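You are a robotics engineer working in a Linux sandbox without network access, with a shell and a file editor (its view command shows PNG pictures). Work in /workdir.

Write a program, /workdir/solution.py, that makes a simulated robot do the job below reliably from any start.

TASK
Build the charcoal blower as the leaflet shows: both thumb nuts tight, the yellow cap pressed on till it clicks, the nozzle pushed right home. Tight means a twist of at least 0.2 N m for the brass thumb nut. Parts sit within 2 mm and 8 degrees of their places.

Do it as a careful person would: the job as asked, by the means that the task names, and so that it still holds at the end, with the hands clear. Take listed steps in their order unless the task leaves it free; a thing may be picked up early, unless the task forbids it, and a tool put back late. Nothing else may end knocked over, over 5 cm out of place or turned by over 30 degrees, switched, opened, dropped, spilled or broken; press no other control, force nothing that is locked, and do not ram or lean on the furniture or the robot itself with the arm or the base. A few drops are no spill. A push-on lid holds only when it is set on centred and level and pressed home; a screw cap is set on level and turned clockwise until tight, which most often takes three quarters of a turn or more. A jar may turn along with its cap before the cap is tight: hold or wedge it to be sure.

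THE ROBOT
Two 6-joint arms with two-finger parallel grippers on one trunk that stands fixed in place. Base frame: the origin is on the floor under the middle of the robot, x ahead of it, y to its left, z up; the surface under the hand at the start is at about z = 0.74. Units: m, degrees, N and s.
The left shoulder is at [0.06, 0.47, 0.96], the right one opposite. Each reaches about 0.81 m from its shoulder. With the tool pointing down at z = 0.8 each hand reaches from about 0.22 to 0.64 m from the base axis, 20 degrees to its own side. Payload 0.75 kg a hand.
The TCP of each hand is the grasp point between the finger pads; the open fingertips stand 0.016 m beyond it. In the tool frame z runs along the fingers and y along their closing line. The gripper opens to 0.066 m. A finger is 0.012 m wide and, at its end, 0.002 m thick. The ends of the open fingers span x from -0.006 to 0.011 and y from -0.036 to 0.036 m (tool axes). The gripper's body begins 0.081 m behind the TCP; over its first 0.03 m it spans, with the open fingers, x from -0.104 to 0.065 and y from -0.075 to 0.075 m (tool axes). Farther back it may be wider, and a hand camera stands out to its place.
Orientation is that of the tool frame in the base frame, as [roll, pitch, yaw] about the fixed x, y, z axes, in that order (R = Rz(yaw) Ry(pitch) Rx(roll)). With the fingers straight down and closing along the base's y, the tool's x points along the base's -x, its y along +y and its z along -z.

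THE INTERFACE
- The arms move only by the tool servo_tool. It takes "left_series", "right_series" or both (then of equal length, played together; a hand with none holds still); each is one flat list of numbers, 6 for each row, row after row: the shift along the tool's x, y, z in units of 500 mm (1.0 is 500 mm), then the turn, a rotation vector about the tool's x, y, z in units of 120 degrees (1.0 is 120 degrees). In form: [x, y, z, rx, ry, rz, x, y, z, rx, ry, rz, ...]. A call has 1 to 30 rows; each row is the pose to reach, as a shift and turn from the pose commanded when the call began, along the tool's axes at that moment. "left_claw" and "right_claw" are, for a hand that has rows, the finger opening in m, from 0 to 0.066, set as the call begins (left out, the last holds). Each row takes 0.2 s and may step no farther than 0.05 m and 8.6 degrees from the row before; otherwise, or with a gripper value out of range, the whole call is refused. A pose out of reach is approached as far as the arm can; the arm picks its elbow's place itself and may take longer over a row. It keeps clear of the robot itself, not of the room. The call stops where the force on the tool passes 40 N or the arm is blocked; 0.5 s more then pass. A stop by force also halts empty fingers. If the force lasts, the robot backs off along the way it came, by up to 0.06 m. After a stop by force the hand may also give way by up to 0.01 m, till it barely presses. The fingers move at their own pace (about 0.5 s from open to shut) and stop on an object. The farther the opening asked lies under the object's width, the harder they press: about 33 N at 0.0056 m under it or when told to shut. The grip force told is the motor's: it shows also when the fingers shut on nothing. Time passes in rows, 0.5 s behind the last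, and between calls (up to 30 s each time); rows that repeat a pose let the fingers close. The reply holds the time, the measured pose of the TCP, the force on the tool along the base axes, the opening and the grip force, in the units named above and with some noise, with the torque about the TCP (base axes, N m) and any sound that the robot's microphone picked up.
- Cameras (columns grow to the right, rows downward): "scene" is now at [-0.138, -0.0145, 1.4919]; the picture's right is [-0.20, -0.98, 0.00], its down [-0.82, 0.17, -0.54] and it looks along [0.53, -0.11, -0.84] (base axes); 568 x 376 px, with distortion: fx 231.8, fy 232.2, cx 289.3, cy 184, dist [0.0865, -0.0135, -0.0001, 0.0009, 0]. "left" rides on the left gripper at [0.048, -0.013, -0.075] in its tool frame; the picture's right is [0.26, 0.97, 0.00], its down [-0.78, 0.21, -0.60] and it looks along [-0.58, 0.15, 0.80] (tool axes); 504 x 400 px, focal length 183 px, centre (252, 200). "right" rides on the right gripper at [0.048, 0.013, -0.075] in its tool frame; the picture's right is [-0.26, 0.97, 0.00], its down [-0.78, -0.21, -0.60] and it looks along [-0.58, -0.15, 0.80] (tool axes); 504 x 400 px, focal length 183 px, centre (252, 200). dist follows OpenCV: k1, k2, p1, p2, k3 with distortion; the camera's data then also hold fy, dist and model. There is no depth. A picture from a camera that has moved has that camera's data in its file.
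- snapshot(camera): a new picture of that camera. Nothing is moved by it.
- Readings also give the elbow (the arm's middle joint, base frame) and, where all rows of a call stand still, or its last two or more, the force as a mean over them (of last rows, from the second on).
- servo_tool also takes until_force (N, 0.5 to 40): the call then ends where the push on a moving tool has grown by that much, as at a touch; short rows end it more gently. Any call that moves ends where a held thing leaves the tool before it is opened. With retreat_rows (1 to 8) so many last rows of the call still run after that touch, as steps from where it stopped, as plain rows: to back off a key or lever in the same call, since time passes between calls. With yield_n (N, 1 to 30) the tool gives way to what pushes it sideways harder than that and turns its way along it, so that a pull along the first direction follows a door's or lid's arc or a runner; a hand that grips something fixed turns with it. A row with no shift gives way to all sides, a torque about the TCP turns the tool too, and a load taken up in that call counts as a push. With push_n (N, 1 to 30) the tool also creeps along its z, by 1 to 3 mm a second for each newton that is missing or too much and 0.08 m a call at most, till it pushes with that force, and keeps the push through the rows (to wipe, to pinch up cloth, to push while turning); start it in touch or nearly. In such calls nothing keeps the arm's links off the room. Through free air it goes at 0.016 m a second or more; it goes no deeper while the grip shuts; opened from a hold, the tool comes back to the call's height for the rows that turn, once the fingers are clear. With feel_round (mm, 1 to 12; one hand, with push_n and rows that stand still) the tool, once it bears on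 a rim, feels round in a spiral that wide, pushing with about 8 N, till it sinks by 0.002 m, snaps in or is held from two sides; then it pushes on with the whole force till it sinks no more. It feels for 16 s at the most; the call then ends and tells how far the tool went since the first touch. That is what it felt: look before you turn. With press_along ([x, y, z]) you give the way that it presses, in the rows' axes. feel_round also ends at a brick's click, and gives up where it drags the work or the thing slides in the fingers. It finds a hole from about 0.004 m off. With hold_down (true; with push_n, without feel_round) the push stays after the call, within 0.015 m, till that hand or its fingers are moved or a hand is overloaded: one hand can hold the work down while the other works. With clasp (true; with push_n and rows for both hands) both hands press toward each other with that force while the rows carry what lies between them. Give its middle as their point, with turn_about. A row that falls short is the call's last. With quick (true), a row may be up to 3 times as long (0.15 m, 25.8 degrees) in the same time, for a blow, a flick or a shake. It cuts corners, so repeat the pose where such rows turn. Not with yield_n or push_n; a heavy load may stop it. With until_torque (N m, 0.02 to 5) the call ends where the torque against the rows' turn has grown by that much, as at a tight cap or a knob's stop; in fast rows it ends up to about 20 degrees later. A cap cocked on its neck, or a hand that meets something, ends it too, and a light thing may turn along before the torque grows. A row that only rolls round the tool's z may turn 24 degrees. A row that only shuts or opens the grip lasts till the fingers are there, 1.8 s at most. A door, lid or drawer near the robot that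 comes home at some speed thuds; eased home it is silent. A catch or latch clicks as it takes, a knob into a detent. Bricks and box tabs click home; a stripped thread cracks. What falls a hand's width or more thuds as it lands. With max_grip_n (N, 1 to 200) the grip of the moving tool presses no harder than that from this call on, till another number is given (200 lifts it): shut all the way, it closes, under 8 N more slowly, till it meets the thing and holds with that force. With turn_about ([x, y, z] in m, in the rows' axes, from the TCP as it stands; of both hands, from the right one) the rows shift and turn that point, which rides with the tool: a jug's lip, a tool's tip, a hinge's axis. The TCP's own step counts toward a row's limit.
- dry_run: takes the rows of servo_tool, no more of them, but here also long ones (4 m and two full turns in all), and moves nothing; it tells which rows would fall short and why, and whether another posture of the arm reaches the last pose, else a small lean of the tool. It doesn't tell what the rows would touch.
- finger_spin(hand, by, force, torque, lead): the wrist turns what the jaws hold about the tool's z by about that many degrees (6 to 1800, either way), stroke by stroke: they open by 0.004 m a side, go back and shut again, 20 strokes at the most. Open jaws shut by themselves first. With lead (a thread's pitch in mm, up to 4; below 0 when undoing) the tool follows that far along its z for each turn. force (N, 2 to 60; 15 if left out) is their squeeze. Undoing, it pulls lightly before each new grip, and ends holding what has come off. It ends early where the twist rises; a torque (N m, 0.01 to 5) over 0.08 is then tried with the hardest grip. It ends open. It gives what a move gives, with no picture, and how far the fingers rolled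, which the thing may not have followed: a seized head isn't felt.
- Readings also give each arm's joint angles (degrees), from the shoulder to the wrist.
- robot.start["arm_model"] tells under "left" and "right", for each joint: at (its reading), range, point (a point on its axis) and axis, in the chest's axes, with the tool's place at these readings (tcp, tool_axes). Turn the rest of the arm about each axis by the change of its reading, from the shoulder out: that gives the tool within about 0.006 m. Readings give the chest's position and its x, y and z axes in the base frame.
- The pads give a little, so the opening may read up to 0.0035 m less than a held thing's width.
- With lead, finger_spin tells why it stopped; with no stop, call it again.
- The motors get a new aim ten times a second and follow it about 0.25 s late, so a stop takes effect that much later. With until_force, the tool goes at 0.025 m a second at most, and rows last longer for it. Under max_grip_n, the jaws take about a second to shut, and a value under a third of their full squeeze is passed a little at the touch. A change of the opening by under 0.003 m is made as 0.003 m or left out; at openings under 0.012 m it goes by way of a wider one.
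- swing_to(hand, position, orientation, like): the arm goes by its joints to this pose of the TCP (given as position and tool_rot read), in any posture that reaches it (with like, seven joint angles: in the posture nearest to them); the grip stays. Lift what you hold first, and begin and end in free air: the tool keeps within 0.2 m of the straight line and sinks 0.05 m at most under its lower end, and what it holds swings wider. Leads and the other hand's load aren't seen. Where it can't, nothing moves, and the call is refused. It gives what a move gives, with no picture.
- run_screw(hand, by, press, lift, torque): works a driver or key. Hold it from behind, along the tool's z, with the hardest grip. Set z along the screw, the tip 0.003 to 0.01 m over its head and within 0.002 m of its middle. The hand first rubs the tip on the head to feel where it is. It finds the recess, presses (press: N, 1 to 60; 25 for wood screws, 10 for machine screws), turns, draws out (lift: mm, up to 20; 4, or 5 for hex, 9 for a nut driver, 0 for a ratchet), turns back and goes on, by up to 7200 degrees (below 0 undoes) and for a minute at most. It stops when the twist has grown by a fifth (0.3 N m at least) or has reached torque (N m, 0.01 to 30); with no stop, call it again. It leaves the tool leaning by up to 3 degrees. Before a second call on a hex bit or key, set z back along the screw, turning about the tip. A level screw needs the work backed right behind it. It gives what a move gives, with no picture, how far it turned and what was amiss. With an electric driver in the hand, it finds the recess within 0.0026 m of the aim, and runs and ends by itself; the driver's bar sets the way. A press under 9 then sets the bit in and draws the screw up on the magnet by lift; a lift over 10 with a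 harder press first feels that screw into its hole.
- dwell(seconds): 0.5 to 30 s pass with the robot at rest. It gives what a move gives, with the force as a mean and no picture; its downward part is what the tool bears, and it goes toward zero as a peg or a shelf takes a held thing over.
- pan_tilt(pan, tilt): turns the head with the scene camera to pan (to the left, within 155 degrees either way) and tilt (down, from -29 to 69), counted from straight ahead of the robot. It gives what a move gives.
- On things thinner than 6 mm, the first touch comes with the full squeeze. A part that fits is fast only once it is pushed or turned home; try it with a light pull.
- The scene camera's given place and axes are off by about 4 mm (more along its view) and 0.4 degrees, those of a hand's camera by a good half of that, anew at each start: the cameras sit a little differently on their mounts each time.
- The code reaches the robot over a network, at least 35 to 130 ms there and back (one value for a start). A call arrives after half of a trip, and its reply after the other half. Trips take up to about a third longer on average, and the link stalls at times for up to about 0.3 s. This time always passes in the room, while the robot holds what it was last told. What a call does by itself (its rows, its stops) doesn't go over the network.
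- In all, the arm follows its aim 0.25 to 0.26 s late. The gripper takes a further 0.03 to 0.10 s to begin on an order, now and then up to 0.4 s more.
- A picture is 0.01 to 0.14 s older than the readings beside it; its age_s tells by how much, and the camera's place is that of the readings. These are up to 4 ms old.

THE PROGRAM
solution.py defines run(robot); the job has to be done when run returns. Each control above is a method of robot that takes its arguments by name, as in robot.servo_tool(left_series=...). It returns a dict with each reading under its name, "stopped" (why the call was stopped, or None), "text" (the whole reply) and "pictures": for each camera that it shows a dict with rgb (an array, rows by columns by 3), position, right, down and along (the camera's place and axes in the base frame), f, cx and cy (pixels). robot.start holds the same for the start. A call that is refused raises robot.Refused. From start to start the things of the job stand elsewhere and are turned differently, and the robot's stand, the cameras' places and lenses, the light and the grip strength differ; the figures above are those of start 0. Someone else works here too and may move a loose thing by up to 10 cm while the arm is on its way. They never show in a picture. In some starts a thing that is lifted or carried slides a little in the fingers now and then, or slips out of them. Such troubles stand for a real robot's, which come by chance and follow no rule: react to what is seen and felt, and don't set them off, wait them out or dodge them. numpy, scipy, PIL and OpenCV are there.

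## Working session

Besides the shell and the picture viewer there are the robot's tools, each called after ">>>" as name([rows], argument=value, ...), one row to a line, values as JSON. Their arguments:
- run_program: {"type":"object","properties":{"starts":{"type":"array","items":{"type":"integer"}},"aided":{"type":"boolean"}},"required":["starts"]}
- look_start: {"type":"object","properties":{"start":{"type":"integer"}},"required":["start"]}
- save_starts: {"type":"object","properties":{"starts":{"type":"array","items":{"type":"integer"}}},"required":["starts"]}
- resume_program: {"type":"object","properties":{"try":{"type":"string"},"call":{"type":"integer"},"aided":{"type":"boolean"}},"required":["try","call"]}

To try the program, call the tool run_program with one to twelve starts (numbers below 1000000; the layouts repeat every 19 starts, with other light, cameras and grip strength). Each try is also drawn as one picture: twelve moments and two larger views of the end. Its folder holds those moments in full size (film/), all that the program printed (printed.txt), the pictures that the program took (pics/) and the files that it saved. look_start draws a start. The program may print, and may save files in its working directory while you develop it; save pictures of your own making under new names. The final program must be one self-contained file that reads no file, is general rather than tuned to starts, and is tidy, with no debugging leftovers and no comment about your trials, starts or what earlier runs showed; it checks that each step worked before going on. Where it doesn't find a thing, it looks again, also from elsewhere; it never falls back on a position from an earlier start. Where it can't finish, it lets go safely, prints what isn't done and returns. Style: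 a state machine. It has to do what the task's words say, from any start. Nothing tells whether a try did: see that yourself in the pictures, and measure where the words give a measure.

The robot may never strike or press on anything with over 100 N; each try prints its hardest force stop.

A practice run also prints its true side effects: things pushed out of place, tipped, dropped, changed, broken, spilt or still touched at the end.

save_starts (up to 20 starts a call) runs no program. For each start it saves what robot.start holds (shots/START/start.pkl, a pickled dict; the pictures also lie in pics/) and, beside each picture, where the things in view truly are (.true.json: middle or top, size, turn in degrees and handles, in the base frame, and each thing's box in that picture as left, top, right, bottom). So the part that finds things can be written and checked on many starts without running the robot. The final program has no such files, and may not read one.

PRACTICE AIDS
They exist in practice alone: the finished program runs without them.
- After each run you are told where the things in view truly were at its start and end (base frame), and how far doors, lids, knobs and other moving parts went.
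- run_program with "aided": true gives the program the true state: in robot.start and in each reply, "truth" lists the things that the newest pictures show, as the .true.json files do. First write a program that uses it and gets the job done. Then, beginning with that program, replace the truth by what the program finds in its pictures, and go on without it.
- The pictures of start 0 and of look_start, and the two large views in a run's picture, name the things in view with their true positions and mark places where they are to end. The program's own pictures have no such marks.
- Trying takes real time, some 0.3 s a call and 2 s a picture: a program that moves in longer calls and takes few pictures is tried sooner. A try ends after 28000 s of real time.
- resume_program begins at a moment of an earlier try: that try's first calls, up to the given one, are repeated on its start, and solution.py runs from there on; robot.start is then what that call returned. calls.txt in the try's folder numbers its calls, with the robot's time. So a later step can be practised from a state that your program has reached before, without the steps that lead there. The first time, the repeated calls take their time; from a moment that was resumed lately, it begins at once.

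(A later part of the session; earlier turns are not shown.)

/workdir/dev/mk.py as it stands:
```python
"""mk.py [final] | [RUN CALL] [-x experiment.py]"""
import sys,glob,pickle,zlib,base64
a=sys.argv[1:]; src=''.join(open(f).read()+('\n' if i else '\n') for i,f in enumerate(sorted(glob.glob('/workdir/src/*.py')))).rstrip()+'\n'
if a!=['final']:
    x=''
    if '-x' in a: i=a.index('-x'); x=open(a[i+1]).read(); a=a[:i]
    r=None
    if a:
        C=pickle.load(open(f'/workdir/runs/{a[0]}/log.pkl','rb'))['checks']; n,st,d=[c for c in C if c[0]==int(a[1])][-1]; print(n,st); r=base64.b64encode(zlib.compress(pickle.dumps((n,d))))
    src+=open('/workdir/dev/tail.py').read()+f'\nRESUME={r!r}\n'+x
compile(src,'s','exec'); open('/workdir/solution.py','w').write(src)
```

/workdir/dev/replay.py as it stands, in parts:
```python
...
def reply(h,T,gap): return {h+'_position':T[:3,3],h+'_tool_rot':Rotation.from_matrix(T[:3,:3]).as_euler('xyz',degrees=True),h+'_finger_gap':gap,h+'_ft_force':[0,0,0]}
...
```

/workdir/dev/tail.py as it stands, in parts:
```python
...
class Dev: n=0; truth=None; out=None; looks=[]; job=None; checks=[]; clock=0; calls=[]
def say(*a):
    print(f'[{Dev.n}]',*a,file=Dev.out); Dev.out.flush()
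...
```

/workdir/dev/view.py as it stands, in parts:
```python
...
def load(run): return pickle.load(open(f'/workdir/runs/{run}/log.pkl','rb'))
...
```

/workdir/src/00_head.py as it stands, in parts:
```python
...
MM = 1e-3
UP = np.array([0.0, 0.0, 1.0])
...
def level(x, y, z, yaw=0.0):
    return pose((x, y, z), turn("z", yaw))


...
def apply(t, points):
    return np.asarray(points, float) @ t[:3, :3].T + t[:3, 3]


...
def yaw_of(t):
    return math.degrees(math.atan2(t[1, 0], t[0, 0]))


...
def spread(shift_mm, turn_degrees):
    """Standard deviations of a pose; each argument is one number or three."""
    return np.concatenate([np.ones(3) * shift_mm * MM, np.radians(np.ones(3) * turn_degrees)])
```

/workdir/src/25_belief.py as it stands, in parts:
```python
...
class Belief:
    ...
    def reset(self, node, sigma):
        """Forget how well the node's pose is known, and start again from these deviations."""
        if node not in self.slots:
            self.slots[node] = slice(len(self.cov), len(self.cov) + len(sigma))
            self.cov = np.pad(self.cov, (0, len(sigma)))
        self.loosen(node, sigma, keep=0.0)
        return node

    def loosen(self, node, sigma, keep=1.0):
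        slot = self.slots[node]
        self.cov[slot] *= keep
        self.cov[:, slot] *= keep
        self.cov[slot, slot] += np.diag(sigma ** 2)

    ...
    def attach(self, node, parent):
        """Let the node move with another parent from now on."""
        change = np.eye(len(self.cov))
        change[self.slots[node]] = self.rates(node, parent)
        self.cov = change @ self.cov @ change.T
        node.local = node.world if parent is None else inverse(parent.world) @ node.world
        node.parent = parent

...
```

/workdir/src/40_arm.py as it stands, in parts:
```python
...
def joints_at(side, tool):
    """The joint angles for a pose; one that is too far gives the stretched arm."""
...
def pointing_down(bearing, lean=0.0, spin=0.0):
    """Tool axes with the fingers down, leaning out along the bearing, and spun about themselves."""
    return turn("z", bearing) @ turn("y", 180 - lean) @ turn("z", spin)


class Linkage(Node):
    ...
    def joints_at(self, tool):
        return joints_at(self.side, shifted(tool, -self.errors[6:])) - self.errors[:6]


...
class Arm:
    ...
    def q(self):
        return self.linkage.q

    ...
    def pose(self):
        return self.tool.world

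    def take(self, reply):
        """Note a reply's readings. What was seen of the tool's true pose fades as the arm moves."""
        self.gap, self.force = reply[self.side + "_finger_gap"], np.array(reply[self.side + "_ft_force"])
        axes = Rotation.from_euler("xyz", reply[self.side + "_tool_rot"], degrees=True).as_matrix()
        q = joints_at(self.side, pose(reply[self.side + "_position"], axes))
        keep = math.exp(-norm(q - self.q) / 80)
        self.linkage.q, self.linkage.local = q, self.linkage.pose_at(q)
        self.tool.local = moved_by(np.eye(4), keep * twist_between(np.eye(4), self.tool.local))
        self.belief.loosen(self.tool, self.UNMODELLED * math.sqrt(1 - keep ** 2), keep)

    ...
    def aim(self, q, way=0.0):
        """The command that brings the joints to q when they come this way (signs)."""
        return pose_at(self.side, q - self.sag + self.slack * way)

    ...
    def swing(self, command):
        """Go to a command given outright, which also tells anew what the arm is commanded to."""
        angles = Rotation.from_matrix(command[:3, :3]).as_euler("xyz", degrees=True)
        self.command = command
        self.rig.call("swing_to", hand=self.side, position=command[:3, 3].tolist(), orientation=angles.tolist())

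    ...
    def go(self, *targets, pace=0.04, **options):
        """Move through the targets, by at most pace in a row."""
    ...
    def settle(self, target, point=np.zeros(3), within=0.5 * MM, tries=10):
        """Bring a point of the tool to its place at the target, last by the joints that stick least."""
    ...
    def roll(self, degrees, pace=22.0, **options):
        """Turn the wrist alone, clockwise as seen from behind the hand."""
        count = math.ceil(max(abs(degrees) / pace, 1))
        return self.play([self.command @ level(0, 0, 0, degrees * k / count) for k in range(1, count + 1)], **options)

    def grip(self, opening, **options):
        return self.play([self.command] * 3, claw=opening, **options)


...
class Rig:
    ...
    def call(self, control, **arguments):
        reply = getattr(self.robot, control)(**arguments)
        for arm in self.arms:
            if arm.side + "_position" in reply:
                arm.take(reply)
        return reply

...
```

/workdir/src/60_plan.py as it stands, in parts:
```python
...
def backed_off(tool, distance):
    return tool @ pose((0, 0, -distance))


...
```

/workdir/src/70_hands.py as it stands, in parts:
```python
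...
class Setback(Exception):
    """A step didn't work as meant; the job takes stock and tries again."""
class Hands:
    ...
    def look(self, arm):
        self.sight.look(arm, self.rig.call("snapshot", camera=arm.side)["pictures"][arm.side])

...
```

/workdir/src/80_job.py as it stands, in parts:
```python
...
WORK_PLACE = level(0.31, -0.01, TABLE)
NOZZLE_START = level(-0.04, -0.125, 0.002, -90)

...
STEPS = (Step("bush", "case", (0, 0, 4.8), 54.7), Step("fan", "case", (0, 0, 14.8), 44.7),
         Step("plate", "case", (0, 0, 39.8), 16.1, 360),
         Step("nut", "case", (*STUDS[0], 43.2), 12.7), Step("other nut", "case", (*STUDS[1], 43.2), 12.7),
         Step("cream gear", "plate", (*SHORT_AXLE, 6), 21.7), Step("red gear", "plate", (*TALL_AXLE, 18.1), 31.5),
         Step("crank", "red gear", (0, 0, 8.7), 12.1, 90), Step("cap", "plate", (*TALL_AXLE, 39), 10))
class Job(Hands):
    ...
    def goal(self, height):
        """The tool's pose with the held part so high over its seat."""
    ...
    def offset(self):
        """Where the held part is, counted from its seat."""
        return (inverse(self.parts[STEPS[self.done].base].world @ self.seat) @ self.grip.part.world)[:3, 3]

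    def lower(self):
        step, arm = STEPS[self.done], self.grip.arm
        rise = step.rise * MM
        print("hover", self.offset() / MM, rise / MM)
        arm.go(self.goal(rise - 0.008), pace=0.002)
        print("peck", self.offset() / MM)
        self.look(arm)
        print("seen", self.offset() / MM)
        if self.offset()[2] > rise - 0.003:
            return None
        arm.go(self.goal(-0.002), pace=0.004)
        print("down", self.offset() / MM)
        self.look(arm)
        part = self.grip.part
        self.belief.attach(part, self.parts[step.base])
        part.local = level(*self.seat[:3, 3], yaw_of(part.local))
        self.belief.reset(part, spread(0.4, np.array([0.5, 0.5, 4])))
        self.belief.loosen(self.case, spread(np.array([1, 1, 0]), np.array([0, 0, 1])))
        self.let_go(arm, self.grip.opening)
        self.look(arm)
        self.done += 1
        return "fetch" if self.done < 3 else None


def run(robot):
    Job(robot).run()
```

```bash
cd /workdir && cat > /tmp/x.py <<'E'
def tn(): return [(t['centre'],t['yaw']) for t in (Dev.truth['things'] if isinstance(Dev.truth,dict) else Dev.truth) if ('nut' in t['name'] and t['centre'][2]>0.76) or 'case' in t['name']]
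def experiment(job):
    arm=job.grip.arm; nut=job.grip.part; B=job.belief
    arm.roll(-60-arm.q[5])
    for pace in(1,4,10):
        r=arm.roll(pace*6,pace=pace); say('free',pace,r['left_moment'])
    for x,z,pace in((1.5,7.5,2),(1.5,7.5,8),(4.5,7.5,2),(4.5,10.5,2),(4.5,5.5,2),(-1,7.5,2)):
        arm.roll(-60-arm.q[5]); job.look(arm)
        spot=np.array([x*MM,0,0.012]); T=pose(apply(nut.world,(0,0,z*MM)),pointing_down(yaw_of(arm.pose)+180))@pose(-spot)
        arm.go(T,pace=0.01); arm.settle(T,spot,within=0.7*MM); arm.grip(0); say('GRIP',x,z,pace,round(arm.gap/MM,1),Dev.calls[-1][3]['left_gripper_force'],tn())
        for lim in(0.2,0.25,0.3,0.4):
            q0=arm.q[5]; r=arm.roll(24,pace=pace,until_torque=lim); say('  lim',lim,'turned',round(arm.q[5]-q0,1),r['left_moment'],round(arm.gap/MM,1),bool(r['stopped']))
            if not r['stopped']: break
        arm.grip(0.04); arm.swing(arm.aim(arm.q))
    arm.roll(-60-arm.q[5]); job.look(arm); say(tn())
    for lim in(0.22,0.3):
        job.rig.call('finger_spin',hand=arm.side,by=90,force=30,torque=lim,lead=1.0); job.look(arm); say(tn(),Dev.calls[-1][3]['left_moment'])
    job.state=None
E
python3 dev/mk.py 017_start13 308 -x /tmp/x.py
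```

```text
308 end
```

>>> resume_program(try="017_start13", call=308, aided=true)

```text
start 13: the program ran to its end; ended at 633 s after 63 calls; force stops 0; side effects: bl side is still touched; picture: runs/018_start13/film.png
truly, at the start (base frame, m): bronze bush middle [0.461, -0.238, 0.745], turned -63.0 degrees; fan wheel middle [0.39, 0.351, 0.761], turned -63.0 degrees; blower side plate middle [0.58, 0.332, 0.765], turned 83.0 degrees; cream double gear middle [0.463, 0.098, 0.75], turned 178.0 degrees; red crank gear middle [0.466, -0.165, 0.75], turned 110.0 degrees; blower crank middle [0.586, -0.276, 0.761], turned 98.0 degrees; blower nozzle middle [0.594, -0.125, 0.757], turned -141.0 degrees; brass thumb nut middle [0.434, 0.182, 0.747], turned -58.0 degrees; brass thumb nut middle [0.492, 0.223, 0.747], turned -24.0 degrees; yellow crank cap middle [0.377, -0.045, 0.747], turned 175.0 degrees; blue blower case middle [0.587, 0.055, 0.77], turned -90.0 degrees
truly, at the end (base frame, m): fan wheel middle [0.297, -0.006, 0.776], turned -100.0 degrees; blower side plate middle [0.291, -0.014, 0.805], turned -90.0 degrees; cream double gear middle [0.357, 0.159, 0.75], turned -178.0 degrees; red crank gear middle [0.466, -0.165, 0.75], turned 110.0 degrees; blower crank middle [0.586, -0.276, 0.761], turned 98.0 degrees; blower nozzle middle [0.594, -0.125, 0.757], turned -141.0 degrees; brass thumb nut middle [0.238, 0.035, 0.791], turned -145.0 degrees; yellow crank cap middle [0.394, -0.137, 0.747], turned 175.0 degrees; blue blower case middle [0.304, -0.031, 0.77], turned -91.0 degrees
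```

```bash
cd /workdir && grep -v " look \|torque grew" $(ls -d runs/* | tail -1)/out.txt | cut -c1-320
```

```text
[310] free 1 [-0.01, -0.05, 0.03]
[311] free 4 [0.05, 0.04, 0.09]
[312] free 10 [-0.02, -0.03, 0.06]
[318] GRIP 1.5 7.5 2 23.7 22.7 [([0.242, 0.034, 0.791], -136.0), ([0.306, -0.034, 0.77], -92.0)]
[319]   lim 0.2 turned 22.6 [-0.1, -0.02, 0.27] 23.5 False
[326] GRIP 1.5 7.5 8 23.7 22.7 [([0.242, 0.034, 0.791], -137.0), ([0.306, -0.034, 0.77], -92.0)]
[327]   lim 0.2 turned 23.3 [0.03, -0.06, 0.18] 23.5 False
[335] GRIP 4.5 7.5 2 23.7 22.3 [([0.242, 0.034, 0.791], -137.0), ([0.306, -0.034, 0.77], -92.0)]
[336]   lim 0.2 turned 23.6 [0.04, -0.02, 0.22] 23.5 False
[343] GRIP 4.5 10.5 2 23.5 23.1 [([0.243, 0.035, 0.791], -138.0), ([0.306, -0.033, 0.77], -92.0)]
[344]   lim 0.2 turned 23.4 [-0.11, -0.01, 0.16] 23.5 False
[353] GRIP 4.5 5.5 2 23.5 23.3 [([0.243, 0.036, 0.791], -140.0), ([0.307, -0.033, 0.77], -92.0)]
[354]   lim 0.2 turned 2.0 [-0.11, -0.06, -0.13] 23.5 True
[355]   lim 0.25 turned 22.6 [-0.09, 0.01, 0.21] 23.5 False
[362] GRIP -1 7.5 2 23.3 23.3 [([0.243, 0.035, 0.791], -140.0), ([0.307, -0.033, 0.77], -92.0)]
[363]   lim 0.2 turned 23.2 [0.02, -0.09, 0.38] 22.7 False
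[367] [([0.243, 0.036, 0.791], -141.0), ([0.307, -0.033, 0.77], -92.0)]
[368] finger_spin fingers rolled: 21.0 strokes: 2 stopped: the twist at the wrist rose to the torque asked for
[369] [([0.243, 0.035, 0.791], -143.0), ([0.306, -0.033, 0.77], -92.0)] [0.02, -0.02, -0.03]
[370] finger_spin fingers rolled: 34.0 strokes: 3
[371] [([0.238, 0.035, 0.791], -145.0), ([0.304, -0.031, 0.77], -91.0)] [0.07, 0.04, 0.01]
[371] done real 97 sim 633 looks 9
```

```bash
cd /workdir && cat > /tmp/x.py <<'E'
def tn(): 
    T=(Dev.truth['things'] if isinstance(Dev.truth,dict) else Dev.truth)
    return [t['yaw'] for t in T if 'nut' in t['name'] and t['centre'][2]>0.76][0]-[t['yaw'] for t in T if 'case' in t['name']][0]-92
def experiment(job):
    arm=job.grip.arm
    for a in job.rig.arms: a.take(job.rig.robot.start)
    arm.swing(arm.aim(arm.q)); q0=arm.q[5]
    arm.roll(150,pace=10); o=[]
    for k in range(60):
        arm.roll(1.5,pace=0.75); r=job.rig.call('servo_tool',left_series=[0]*18); m=r['left_moment'][2]
        job.rig.call('snapshot',camera='left'); o.append(f"{arm.q[5]-q0:.1f}/{joints_at('left',arm.command)[5]-arm.q[5]:.2f}/{65-tn():.0f}/{m:.2f}/{arm.gap*1000:.1f}")
    say(*o)
    job.state=None
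E
python3 dev/mk.py 017_start13 229 -x /tmp/x.py
```

```text
Traceback (most recent call last):
  File "/workdir/dev/mk.py", line 9, in <module>
    C=pickle.load(open(f'/workdir/runs/{a[0]}/log.pkl','rb'))['checks']; n,st,d=[c for c in C if c[0]==int(a[1])][-1]; print(n,st); r=base64.b64encode(zlib.compress(pickle.dumps((n,d))))
                                                                                ~~~~~~~~~~~~~~~~~~~~~~~~~~~~~~~~~^^^^
IndexError: list index out of range
```

>>> resume_program(try="017_start13", call=293, aided=true)

```text
start 13: the program ran to its end; ended at 589 s after 71 calls; force stops 1, the hardest at 44 N; side effects: none; picture: runs/019_start13/film.png
truly, at the start (base frame, m): bronze bush middle [0.461, -0.238, 0.745], turned -63.0 degrees; fan wheel middle [0.39, 0.351, 0.761], turned -63.0 degrees; blower side plate middle [0.58, 0.332, 0.765], turned 83.0 degrees; cream double gear middle [0.463, 0.098, 0.75], turned 178.0 degrees; red crank gear middle [0.466, -0.165, 0.75], turned 110.0 degrees; blower crank middle [0.586, -0.276, 0.761], turned 98.0 degrees; blower nozzle middle [0.594, -0.125, 0.757], turned -141.0 degrees; brass thumb nut middle [0.434, 0.182, 0.747], turned -58.0 degrees; brass thumb nut middle [0.492, 0.223, 0.747], turned -24.0 degrees; yellow crank cap middle [0.377, -0.045, 0.747], turned 175.0 degrees; blue blower case middle [0.587, 0.055, 0.77], turned -90.0 degrees
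truly, at the end (base frame, m): fan wheel middle [0.3, -0.01, 0.776], turned -100.0 degrees; blower side plate middle [0.294, -0.017, 0.805], turned -90.0 degrees; cream double gear middle [0.357, 0.159, 0.75], turned -178.0 degrees; red crank gear middle [0.466, -0.165, 0.75], turned 110.0 degrees; blower crank middle [0.586, -0.276, 0.761], turned 98.0 degrees; blower nozzle middle [0.594, -0.125, 0.757], turned -141.0 degrees; brass thumb nut middle [0.241, 0.032, 0.791], turned -127.0 degrees; yellow crank cap middle [0.394, -0.137, 0.747], turned 175.0 degrees; blue blower case middle [0.306, -0.035, 0.77], turned -90.0 degrees
```

```bash
cd /workdir && cat $(ls -d runs/* | tail -1)/out.txt | cut -c1-2320
```

```text
[310] free 1 [-0.14, 0.09, 0.13]
[311] free 4 [0.04, -0.02, 0.12]
[312] free 10 [-0.17, -0.06, 0.07]
[314]  look 0 l | case:-4,-2,1,0d plate:-4,-2,1,0d nut:-4,-2,1
[315] servo_tool stops so far: 1, the hardest at 44 N stopped in row 10 (left hand): the force on the tool passed its limit at 44 N (the readings are from after the stop); the commanded pose is now the measured one
[325]   settle failed 10 [-2.82 -2.76 -1.88] [-0.39 -1.01 29.96] [-67.  35.  89.  -4.  54. -90.]
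[326] GRIP 1.5 7.5 2 23.3 22.7 [([0.242, 0.034, 0.792], 2.0), ([0.306, -0.034, 0.77], -91.0)]
[327]   lim 0.2 turned 23.6 [0.01, 0.05, 0.1] 23.3 False
[331]  look 1 l | case:-5,-1,1,0d plate:-4,-1,1,1d fan:-4,-1,-0,2d nut:-4,-0,1
[333] GRIP 1.5 7.5 8 23.7 22.7 [([0.242, 0.032, 0.792], 17.0), ([0.307, -0.035, 0.77], -91.0)]
[334]   lim 0.2 turned 23.1 [-0.2, -0.03, 0.07] 23.7 False
[338]  look 2 l | case:-5,-1,1,0d plate:-4,-1,1,1d fan:-4,-1,-0,2d nut:-4,-1,1
[344] GRIP 4.5 7.5 2 23.9 22.6 [([0.242, 0.033, 0.792], -7.0), ([0.307, -0.035, 0.77], -91.0)]
[345]   lim 0.2 turned 23.6 [0.14, 0.01, 0.05] 23.9 False
[349]  look 3 l | case:-5,-2,1,0d plate:-4,-1,1,1d fan:-4,-1,-0,2d nut:-4,-1,1
[352] GRIP 4.5 10.5 2 23.7 22.4 [([0.242, 0.033, 0.792], -31.0), ([0.307, -0.034, 0.77], -91.0)]
[353]   lim 0.2 turned 23.8 [-0.19, -0.08, 0.09] 23.7 False
[357]  look 4 l | case:-6,-2,1,1d plate:-5,-2,1,1d fan:-5,-2,-0,3d nut:-5,-2,1
[362] GRIP 4.5 5.5 2 23.5 22.8 [([0.243, 0.034, 0.792], -55.0), ([0.307, -0.034, 0.77], -92.0)]
[363]   lim 0.2 turned 23.1 [0.11, 0.04, 0.13] 23.5 False
[367]  look 5 l | case:-6,-3,1,1d plate:-5,-2,1,1d fan:-5,-2,-0,2d nut:-6,-3,1
[370] GRIP -1 7.5 2 23.3 23.3 [([0.244, 0.035, 0.792], -78.0), ([0.307, -0.033, 0.77], -92.0)]
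[371]   lim 0.2 turned 22.9 [-0.13, 0.07, 0.14] 23.3 False
[375]  look 6 l | case:-6,-2,1,1d plate:-5,-2,1,1d fan:-5,-2,-0,2d nut:-6,-3,1
[375] [([0.244, 0.035, 0.792], -101.0), ([0.307, -0.034, 0.77], -92.0)]
[376] finger_spin stops so far: 1, the hardest at 44 N fingers rolled: 42.0 strokes: 2 stopped: the twist at the wrist rose to the torque asked for
[377]  look 7 l | case:-6,-2,1,1d plate:-6,-2,1,1d fan:-5,-2,-0,2d nut:-5,-3,1
[377] [([0.243, 0.035, 0.791], -130.0), ([0.307, -0.034, 0.77], -92.0)] [0.07, -0.02, -0.05]
[378] finger_spin stops so far: 1, the hardest at 44 N fingers rolled: 70.0 strokes: 3 stopped: the twist at the wrist rose to the torque asked for
[379]  look 8 l | case:-4,-1,1,-1d plate:-4,-1,1,-1d nut:-3,-0,1
[379] [([0.241, 0.032, 0.791], -127.0), ([0.306, -0.035, 0.77], -90.0)] [-0.03, -0.02, -0.02]
[379] done real 129 sim 589 looks 9
```

```bash
cd /workdir && sed -i 's|^a=sys.argv\[1:\];|open("/workdir/solution.py","w").write("def run(robot): print(\\"build failed\\")\\n")\na=sys.argv[1:];|' dev/mk.py && python3 dev/mk.py 016_start13 229 -x /tmp/x.py
```

```text
229 lower
```

>>> resume_program(try="017_start13", call=293, aided=true)

```text
start 13: the program ran to its end; ended at 589 s after 182 calls; force stops 0; side effects: bl nut0 is still touched; picture: runs/020_start13/film.png
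truly, at the start (base frame, m): bronze bush middle [0.461, -0.238, 0.745], turned -63.0 degrees; fan wheel middle [0.39, 0.351, 0.761], turned -63.0 degrees; blower side plate middle [0.58, 0.332, 0.765], turned 83.0 degrees; cream double gear middle [0.463, 0.098, 0.75], turned 178.0 degrees; red crank gear middle [0.466, -0.165, 0.75], turned 110.0 degrees; blower crank middle [0.586, -0.276, 0.761], turned 98.0 degrees; blower nozzle middle [0.594, -0.125, 0.757], turned -141.0 degrees; brass thumb nut middle [0.434, 0.182, 0.747], turned -58.0 degrees; brass thumb nut middle [0.492, 0.223, 0.747], turned -24.0 degrees; yellow crank cap middle [0.377, -0.045, 0.747], turned 175.0 degrees; blue blower case middle [0.587, 0.055, 0.77], turned -90.0 degrees
truly, at the end (base frame, m): fan wheel middle [0.3, -0.008, 0.776], turned -102.0 degrees; blower side plate middle [0.294, -0.015, 0.805], turned -92.0 degrees; cream double gear middle [0.357, 0.159, 0.75], turned -178.0 degrees; red crank gear middle [0.466, -0.165, 0.75], turned 110.0 degrees; blower crank middle [0.586, -0.276, 0.761], turned 98.0 degrees; blower nozzle middle [0.594, -0.125, 0.757], turned -141.0 degrees; brass thumb nut middle [0.243, 0.036, 0.791], turned -140.0 degrees; yellow crank cap middle [0.394, -0.137, 0.747], turned 175.0 degrees; blue blower case middle [0.306, -0.033, 0.77], turned -92.0 degrees
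```

```bash
cd /workdir && cat $(ls -d runs/* | tail -1)/out.txt | cut -c1-2320
```

```text
[411] 150.8/0.71/151/0.10/23.7 152.5/0.47/153/0.10/23.7 153.8/0.71/154/0.09/23.7 155.8/0.15/156/0.05/23.7 156.9/0.59/157/0.09/23.7 158.5/0.51/158/0.12/23.7 159.9/0.56/160/0.08/23.7 161.3/0.68/161/0.07/23.7 163.1/0.38/163/0.07/23.7 164.4/0.63/164/0.06/23.7 166.1/0.38/165/0.05/23.5 168.0/0.00/166/0.00/23.5 168.9/0.61/166/0.03/23.3 170.5/0.51/168/0.09/23.3 172.0/0.51/169/0.10/23.3 173.5/0.51/171/0.11/23.3 175.0/0.50/172/0.10/23.3 176.5/0.50/173/0.15/23.3 178.1/0.37/175/0.09/23.3 179.2/0.78/176/0.09/23.3 180.8/0.66/177/0.13/23.3 182.7/0.33/179/0.12/23.3 183.6/0.87/180/0.14/23.3 185.2/0.75/182/0.16/23.3 186.9/0.62/183/0.11/23.3 188.4/0.59/185/0.13/23.3 190.0/0.46/186/0.12/23.3 191.6/0.42/187/0.16/23.3 192.9/0.56/189/0.16/23.3 194.2/0.83/190/0.15/23.3 195.6/0.90/190/0.15/23.3 197.5/0.53/191/0.16/23.3 198.9/0.56/192/0.15/23.3 200.5/0.52/193/0.19/23.3 202.0/0.46/194/0.17/23.3 203.5/0.50/195/0.19/23.3 204.9/0.63/196/0.17/23.3 206.2/0.76/197/0.17/23.3 207.9/0.57/197/0.20/23.3 209.4/0.59/198/0.20/23.3 210.9/0.62/199/0.18/23.3 212.1/0.86/200/0.19/23.5 213.9/0.62/201/0.19/23.5 215.3/0.73/201/0.24/23.5 217.0/0.52/202/0.23/23.5 218.3/0.74/202/0.23/23.5 220.2/0.28/202/0.22/23.7 221.5/0.47/203/0.19/23.7 222.7/0.77/203/0.22/23.7 224.1/0.91/204/0.22/23.7 226.2/0.25/204/0.06/23.5 227.7/0.31/204/0.14/23.3 229.4/0.05/204/0.13/23.1 231.0/0.04/204/0.13/23.1 232.2/0.34/204/0.15/23.1 233.8/0.22/204/0.22/22.9 235.1/0.39/204/0.17/22.9 236.8/0.19/205/0.20/22.9 237.8/0.69/205/0.14/22.9 239.7/0.30/205/0.18/22.9
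[411] done real 172 sim 589 looks 0
```

```bash
cd /workdir && python3 - <<'E'
import pickle,numpy as np
L=pickle.load(open('/workdir/runs/020_start13/log.pkl','rb'))['calls']
m=np.array([c[3]['left_moment'][2] for c in L[2:]]).reshape(-1,2); q=np.array([c[3]['left_joint angles'][6] for c in L[2:]]).reshape(-1,2)
print(m.reshape(12,5,2).mean(1).round(3).T); print((q[:,1]-q[:,0]).reshape(12,5).mean(1).round(2))
L=pickle.load(open('/workdir/runs/017_start13/log.pkl','rb'))['calls']
print([(c[3]['left_moment'][2]) for c in L if c[2].get('left_claw') is None and c[3]['left_finger_gap']>0.03 and c[3]['left_joint angles'][6]**2>0][:40])
E
cat > solution.py <<'E'
def run(robot):
    r=robot.servo_tool(left_series=[0]*30,right_series=[0]*30,left_claw=0.0,right_claw=0.0)
    r=robot.dwell(seconds=1)
    print(r['left_gripper_force'],r['right_gripper_force'],r['left_finger_gap'])
E
```

```text
[[0.1   0.114 0.1   0.122 0.166 0.212 0.252 0.308 0.324 0.296 0.16  0.238]
 [0.086 0.08  0.054 0.108 0.132 0.144 0.164 0.186 0.206 0.216 0.122 0.182]]
[-0.06 -0.04 -0.08 -0.08 -0.08 -0.16 -0.22 -0.2  -0.24 -0.28 -0.08 -0.12]
[0.03, -0.03, -0.04, 0.03, 0.01, -0.05, 0.06, 0.0, -0.01, -0.02, 0.07, 0.02, -0.02, -0.03, 0.02, -0.07, 0.04, -0.05, 0.09, 0.09, 0.03, -0.04, -0.08, 0.03, 0.03, -0.02, -0.07, 0.0, 0.0]
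```

>>> run_program(starts=[0,1,2,3,4,5], aided=true)

```text
start 0: the program ran to its end; ended at 4 s after 2 calls; force stops 0; side effects: none; picture: runs/021_start0/film.png
truly, at the start (base frame, m): bronze bush middle [0.462, -0.37, 0.745], turned -42.0 degrees; fan wheel middle [0.338, 0.226, 0.761], turned 71.0 degrees; blower side plate middle [0.589, 0.18, 0.765], turned -90.0 degrees; cream double gear middle [0.379, -0.292, 0.75], turned 47.0 degrees; red crank gear middle [0.595, -0.232, 0.75], turned -54.0 degrees; blower crank middle [0.375, -0.184, 0.761], turned -137.0 degrees; blower nozzle middle [0.686, -0.201, 0.757], turned -80.0 degrees; brass thumb nut middle [0.389, 0.079, 0.747], turned -101.0 degrees; brass thumb nut middle [0.443, 0.112, 0.747], turned -70.0 degrees; yellow crank cap middle [0.445, -0.021, 0.747], turned 111.0 degrees; blue blower case middle [0.587, -0.045, 0.77], turned -90.0 degrees
truly, at the end (base frame, m): bronze bush middle [0.462, -0.37, 0.745], turned -42.0 degrees; fan wheel middle [0.338, 0.226, 0.761], turned 71.0 degrees; blower side plate middle [0.589, 0.18, 0.765], turned -90.0 degrees; cream double gear middle [0.379, -0.292, 0.75], turned 47.0 degrees; red crank gear middle [0.595, -0.232, 0.75], turned -54.0 degrees; blower crank middle [0.375, -0.184, 0.761], turned -137.0 degrees; blower nozzle middle [0.686, -0.201, 0.757], turned -80.0 degrees; brass thumb nut middle [0.389, 0.079, 0.747], turned -101.0 degrees; brass thumb nut middle [0.443, 0.112, 0.747], turned -70.0 degrees; yellow crank cap middle [0.445, -0.021, 0.747], turned 111.0 degrees; blue blower case middle [0.587, -0.045, 0.77], turned -90.0 degrees
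25.8 25.8 0.0

start 1: the program ran to its end; ended at 4 s after 2 calls; force stops 0; side effects: none; picture: runs/021_start1/film.png
truly, at the start (base frame, m): bronze bush middle [0.412, -0.152, 0.745], turned 142.0 degrees; fan wheel middle [0.424, 0.405, 0.761], turned -17.0 degrees; blower side plate middle [0.61, 0.288, 0.765], turned -32.0 degrees; cream double gear middle [0.42, -0.077, 0.75], turned 87.0 degrees; red crank gear middle [0.658, -0.188, 0.75], turned -102.0 degrees; blower crank middle [0.512, -0.096, 0.761], turned -38.0 degrees; blower nozzle middle [0.624, -0.301, 0.757], turned 87.0 degrees; brass thumb nut middle [0.463, 0.163, 0.747], turned -33.0 degrees; brass thumb nut middle [0.352, 0.061, 0.747], turned -23.0 degrees; yellow crank cap middle [0.362, 0.114, 0.747], turned 161.0 degrees; blue blower case middle [0.587, 0.055, 0.77], turned -90.0 degrees
truly, at the end (base frame, m): bronze bush middle [0.412, -0.152, 0.745], turned 142.0 degrees; fan wheel middle [0.424, 0.405, 0.761], turned -17.0 degrees; blower side plate middle [0.61, 0.288, 0.765], turned -32.0 degrees; cream double gear middle [0.42, -0.077, 0.75], turned 87.0 degrees; red crank gear middle [0.658, -0.188, 0.75], turned -102.0 degrees; blower crank middle [0.512, -0.096, 0.761], turned -38.0 degrees; blower nozzle middle [0.624, -0.301, 0.757], turned 87.0 degrees; brass thumb nut middle [0.463, 0.163, 0.747], turned -33.0 degrees; brass thumb nut middle [0.352, 0.061, 0.747], turned -23.0 degrees; yellow crank cap middle [0.362, 0.114, 0.747], turned 161.0 degrees; blue blower case middle [0.587, 0.055, 0.77], turned -90.0 degrees
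22.3 21.9 0.0

start 2: the program ran to its end; ended at 4 s after 2 calls; force stops 0; side effects: none; picture: runs/021_start2/film.png
truly, at the start (base frame, m): bronze bush middle [0.429, 0.118, 0.745], turned -61.0 degrees; fan wheel middle [0.552, 0.271, 0.761], turned 41.0 degrees; blower side plate middle [0.749, 0.294, 0.765], turned 143.0 degrees; cream double gear middle [0.446, -0.178, 0.75], turned -80.0 degrees; red crank gear middle [0.296, -0.154, 0.75], turned -137.0 degrees; blower crank middle [0.608, -0.243, 0.761], turned -27.0 degrees; blower nozzle middle [0.488, -0.37, 0.757], turned -64.0 degrees; brass thumb nut middle [0.378, 0.082, 0.747], turned 15.0 degrees; brass thumb nut middle [0.472, -0.089, 0.747], turned 19.0 degrees; yellow crank cap middle [0.472, -0.238, 0.747], turned 172.0 degrees; blue blower case middle [0.587, -0.045, 0.77], turned -90.0 degrees
truly, at the end (base frame, m): bronze bush middle [0.429, 0.118, 0.745], turned -61.0 degrees; fan wheel middle [0.552, 0.271, 0.761], turned 41.0 degrees; blower side plate middle [0.749, 0.294, 0.765], turned 143.0 degrees; cream double gear middle [0.446, -0.178, 0.75], turned -80.0 degrees; red crank gear middle [0.296, -0.154, 0.75], turned -137.0 degrees; blower crank middle [0.608, -0.243, 0.761], turned -27.0 degrees; blower nozzle middle [0.488, -0.37, 0.757], turned -64.0 degrees; brass thumb nut middle [0.378, 0.082, 0.747], turned 15.0 degrees; brass thumb nut middle [0.472, -0.089, 0.747], turned 19.0 degrees; yellow crank cap middle [0.472, -0.238, 0.747], turned 172.0 degrees; blue blower case middle [0.587, -0.045, 0.77], turned -90.0 degrees
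24.6 21.9 0.0

start 3: the program ran to its end; ended at 4 s after 2 calls; force stops 0; side effects: none; picture: runs/021_start3/film.png
truly, at the start (base frame, m): bronze bush middle [0.466, -0.41, 0.745], turned 83.0 degrees; fan wheel middle [0.463, 0.023, 0.761], turned 100.0 degrees; blower side plate middle [0.702, 0.195, 0.765], turned -22.0 degrees; cream double gear middle [0.491, -0.325, 0.75], turned 57.0 degrees; red crank gear middle [0.764, -0.43, 0.75], turned 11.0 degrees; blower crank middle [0.295, -0.325, 0.761], turned 49.0 degrees; blower nozzle middle [0.631, -0.429, 0.757], turned 56.0 degrees; brass thumb nut middle [0.327, -0.009, 0.747], turned -91.0 degrees; brass thumb nut middle [0.335, -0.144, 0.747], turned -165.0 degrees; yellow crank cap middle [0.403, -0.208, 0.747], turned 164.0 degrees; blue blower case middle [0.587, -0.145, 0.77], turned -90.0 degrees
truly, at the end (base frame, m): bronze bush middle [0.466, -0.41, 0.745], turned 83.0 degrees; fan wheel middle [0.463, 0.023, 0.761], turned 100.0 degrees; blower side plate middle [0.702, 0.195, 0.765], turned -22.0 degrees; cream double gear middle [0.491, -0.325, 0.75], turned 57.0 degrees; red crank gear middle [0.764, -0.43, 0.75], turned 11.0 degrees; blower crank middle [0.295, -0.325, 0.761], turned 49.0 degrees; blower nozzle middle [0.631, -0.429, 0.757], turned 56.0 degrees; brass thumb nut middle [0.327, -0.009, 0.747], turned -91.0 degrees; brass thumb nut middle [0.335, -0.144, 0.747], turned -165.0 degrees; yellow crank cap middle [0.403, -0.208, 0.747], turned 164.0 degrees; blue blower case middle [0.587, -0.145, 0.77], turned -90.0 degrees
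25.9 25.3 0.0

start 4: the program ran to its end; ended at 4 s after 2 calls; force stops 0; side effects: none; picture: runs/021_start4/film.png
truly, at the start (base frame, m): bronze bush middle [0.46, -0.002, 0.745], turned -36.0 degrees; fan wheel middle [0.314, 0.143, 0.761], turned 163.0 degrees; blower side plate middle [0.565, 0.286, 0.765], turned -6.0 degrees; cream double gear middle [0.583, -0.361, 0.75], turned -1.0 degrees; red crank gear middle [0.397, -0.271, 0.75], turned -152.0 degrees; blower crank middle [0.631, -0.213, 0.761], turned 99.0 degrees; blower nozzle middle [0.52, -0.268, 0.757], turned -144.0 degrees; brass thumb nut middle [0.515, 0.119, 0.747], turned -80.0 degrees; brass thumb nut middle [0.342, -0.075, 0.747], turned -32.0 degrees; yellow crank cap middle [0.462, -0.055, 0.747], turned 88.0 degrees; blue blower case middle [0.587, -0.045, 0.77], turned -90.0 degrees
truly, at the end (base frame, m): bronze bush middle [0.46, -0.002, 0.745], turned -36.0 degrees; fan wheel middle [0.314, 0.143, 0.761], turned 163.0 degrees; blower side plate middle [0.565, 0.286, 0.765], turned -6.0 degrees; cream double gear middle [0.583, -0.361, 0.75], turned -1.0 degrees; red crank gear middle [0.397, -0.271, 0.75], turned -152.0 degrees; blower crank middle [0.631, -0.213, 0.761], turned 99.0 degrees; blower nozzle middle [0.52, -0.268, 0.757], turned -144.0 degrees; brass thumb nut middle [0.515, 0.119, 0.747], turned -80.0 degrees; brass thumb nut middle [0.342, -0.075, 0.747], turned -32.0 degrees; yellow crank cap middle [0.462, -0.055, 0.747], turned 88.0 degrees; blue blower case middle [0.587, -0.045, 0.77], turned -90.0 degrees
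22.3 20.3 0.0

start 5: the program ran to its end; ended at 4 s after 2 calls; force stops 0; side effects: none; picture: runs/021_start5/film.png
truly, at the start (base frame, m): bronze bush middle [0.57, -0.092, 0.745], turned 54.0 degrees; fan wheel middle [0.426, 0.246, 0.761], turned -30.0 degrees; blower side plate middle [0.61, 0.324, 0.765], turned 10.0 degrees; cream double gear middle [0.337, 0.095, 0.75], turned -6.0 degrees; red crank gear middle [0.641, -0.104, 0.75], turned 28.0 degrees; blower crank middle [0.396, -0.128, 0.761], turned -36.0 degrees; blower nozzle middle [0.574, -0.299, 0.757], turned 143.0 degrees; brass thumb nut middle [0.544, 0.208, 0.747], turned 59.0 degrees; brass thumb nut middle [0.433, 0.065, 0.747], turned -64.0 degrees; yellow crank cap middle [0.426, -0.014, 0.747], turned -153.0 degrees; blue blower case middle [0.587, 0.055, 0.77], turned -90.0 degrees
truly, at the end (base frame, m): bronze bush middle [0.57, -0.092, 0.745], turned 54.0 degrees; fan wheel middle [0.426, 0.246, 0.761], turned -30.0 degrees; blower side plate middle [0.61, 0.324, 0.765], turned 10.0 degrees; cream double gear middle [0.337, 0.095, 0.75], turned -6.0 degrees; red crank gear middle [0.641, -0.104, 0.75], turned 28.0 degrees; blower crank middle [0.396, -0.128, 0.761], turned -36.0 degrees; blower nozzle middle [0.574, -0.299, 0.757], turned 143.0 degrees; brass thumb nut middle [0.544, 0.208, 0.747], turned 59.0 degrees; brass thumb nut middle [0.433, 0.065, 0.747], turned -64.0 degrees; yellow crank cap middle [0.426, -0.014, 0.747], turned -153.0 degrees; blue blower case middle [0.587, 0.055, 0.77], turned -90.0 degrees
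23.4 23.5 0.0
```

```bash
cd /workdir && cat runs/021_start*/printed.txt
```

```text
25.8 25.8 0.0
22.3 21.9 0.0
24.6 21.9 0.0
25.9 25.3 0.0
22.3 20.3 0.0
23.4 23.5 0.0
```

```bash
cd /workdir
python3 - <<'E'
s=open('src/40_arm.py').read()
s=s.replace('''np.array(reply[self.side + "_ft_force"])
''','''np.array(reply[self.side + "_ft_force"])
        self.twist = reply[self.side + "_moment"][2]
''',1)
open('src/40_arm.py','w').write(s)
s=open('src/80_job.py').read()
a=s.index("    def lower(self):"); b=s.index("def run(robot)")
s=s[:a]+'''    def lower(self):
        step, arm = STEPS[self.done], self.grip.arm
        rise = step.rise * MM
        print("hover", self.offset() / MM, rise / MM)
        arm.go(self.goal(rise - 0.008), pace=0.002)
        self.look(arm)
        print("peck", self.offset() / MM)
        if step.part == "cap":
            return None
        if self.offset()[2] > rise - 0.003:
            return None
        if "nut" in step.part:
            self.leave(self.offset()[2])
            return "screw"
        arm.go(self.goal(-0.002), pace=0.003)
        self.look(arm)
        print("down", self.offset() / MM)
        self.leave(0)
        return "check"

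    def leave(self, height):
        part, arm = self.grip.part, self.grip.arm
        self.belief.attach(part, self.parts[STEPS[self.done].base])
        part.local = level(*self.seat[:3, 3] + height * UP, yaw_of(part.local))
        self.belief.reset(part, spread(np.array([0.3, 0.3, 1.0]), np.array([0.5, 0.5, 4])))
        self.belief.loosen(self.case, SHAKEN)
        arm.grip(self.grip.opening)
        arm.held = None

    def regrip(self):
        """Wind the open hand back, centre it on the nut, and shut it."""
        arm, nut = self.grip.arm, self.grip.part
        arm.grip(self.grip.opening)
        arm.swing(arm.aim(arm.q))
        arm.roll(-STROKE / 2 - arm.q[5])
        self.belief.loosen(nut, spread(np.array([0, 0, 0.6]), 0))
        self.belief.loosen(self.case, SHAKEN)
        self.look(arm)
        target = pose(apply(nut.world, (0, 0, 7.5 * MM)), pointing_down(yaw_of(arm.pose) + 180)) @ pose(-ROLL_PAD)
        arm.settle(target, ROLL_PAD, within=1.0 * MM)
        arm.grip(0.0)

    def screw(self):
        arm, running = self.grip.arm, []
        for _ in range(16):
            self.regrip()
            seated = arm.roll(STROKE, pace=10, until_torque=0.15)["stopped"]
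            print("stroke", self.offset() / MM, arm.twist, arm.q[5])
            if seated or (running and arm.twist > np.median(running) + 0.1):
                self.regrip()
                twists = []
                while len(twists) < 20 and max(twists, default=0) < 0.35:
                    arm.roll(4, pace=2)
                    twists.append(arm.twist - np.median(running or [0.1]))
                print("twists", np.round(twists, 2))
                if max(twists) > 0.2:
                    arm.grip(self.grip.opening)
                    return "check"
            else:
                running.append(arm.twist)
        raise Setback("the nut doesn't get tight")

    def check(self):
        arm = self.grip.arm
        arm.go(backed_off(arm.pose, 0.05), pace=0.015)
        self.look(arm)
        print("check", self.offset() / MM)
        self.done += 1
        return "fetch"


'''+s[b:]
s=s.replace("NOZZLE_START =","SHAKEN = spread(np.array([1, 1, 0]), np.array([0, 0, 1]))\nSTROKE, ROLL_PAD = 250, np.array([1.5, 0.0, 12.0]) * MM\nNOZZLE_START =")
open('src/80_job.py','w').write(s)
E
cat > /tmp/x.py <<'E'
def experiment(job): job.state='fetch'
E
python3 dev/mk.py 017_start13 308 -x /tmp/x.py
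```

```text
308 end
```

>>> resume_program(try="017_start13", call=308, aided=true)

```text
start 13: the program ran to its end; ended at 895 s after 277 calls; force stops 0; side effects: bl keeper is still touched; picture: runs/022_start13/film.png
truly, at the start (base frame, m): bronze bush middle [0.461, -0.238, 0.745], turned -63.0 degrees; fan wheel middle [0.39, 0.351, 0.761], turned -63.0 degrees; blower side plate middle [0.58, 0.332, 0.765], turned 83.0 degrees; cream double gear middle [0.463, 0.098, 0.75], turned 178.0 degrees; red crank gear middle [0.466, -0.165, 0.75], turned 110.0 degrees; blower crank middle [0.586, -0.276, 0.761], turned 98.0 degrees; blower nozzle middle [0.594, -0.125, 0.757], turned -141.0 degrees; brass thumb nut middle [0.434, 0.182, 0.747], turned -58.0 degrees; brass thumb nut middle [0.492, 0.223, 0.747], turned -24.0 degrees; yellow crank cap middle [0.377, -0.045, 0.747], turned 175.0 degrees; blue blower case middle [0.587, 0.055, 0.77], turned -90.0 degrees
truly, at the end (base frame, m): fan wheel middle [0.299, -0.011, 0.776], turned -101.0 degrees; blower side plate middle [0.292, -0.018, 0.805], turned -94.0 degrees; cream double gear middle [0.302, 0.023, 0.797], turned 162.0 degrees; red crank gear middle [0.332, 0.0, 0.809], turned 160.0 degrees; blower crank middle [0.341, 0.024, 0.828], turned 70.0 degrees; blower nozzle middle [0.594, -0.125, 0.757], turned -141.0 degrees; brass thumb nut middle [0.244, 0.035, 0.791], turned -139.0 degrees; brass thumb nut middle [0.331, -0.076, 0.791], turned -114.0 degrees; yellow crank cap middle [0.332, 0.001, 0.831], turned -159.0 degrees; blue blower case middle [0.304, -0.037, 0.77], turned -95.0 degrees; blue faucet lever middle [0.478, 0.602, 0.746], turned -140.0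 degrees; blue gland nut middle [0.46, 0.69, 0.748], turned -90.0 degrees; brass spindle middle [0.57, 0.61, 0.766], turned -90.0 degrees; black seat ring middle [0.55, 0.68, 0.745], turned -90.0 degrees
```

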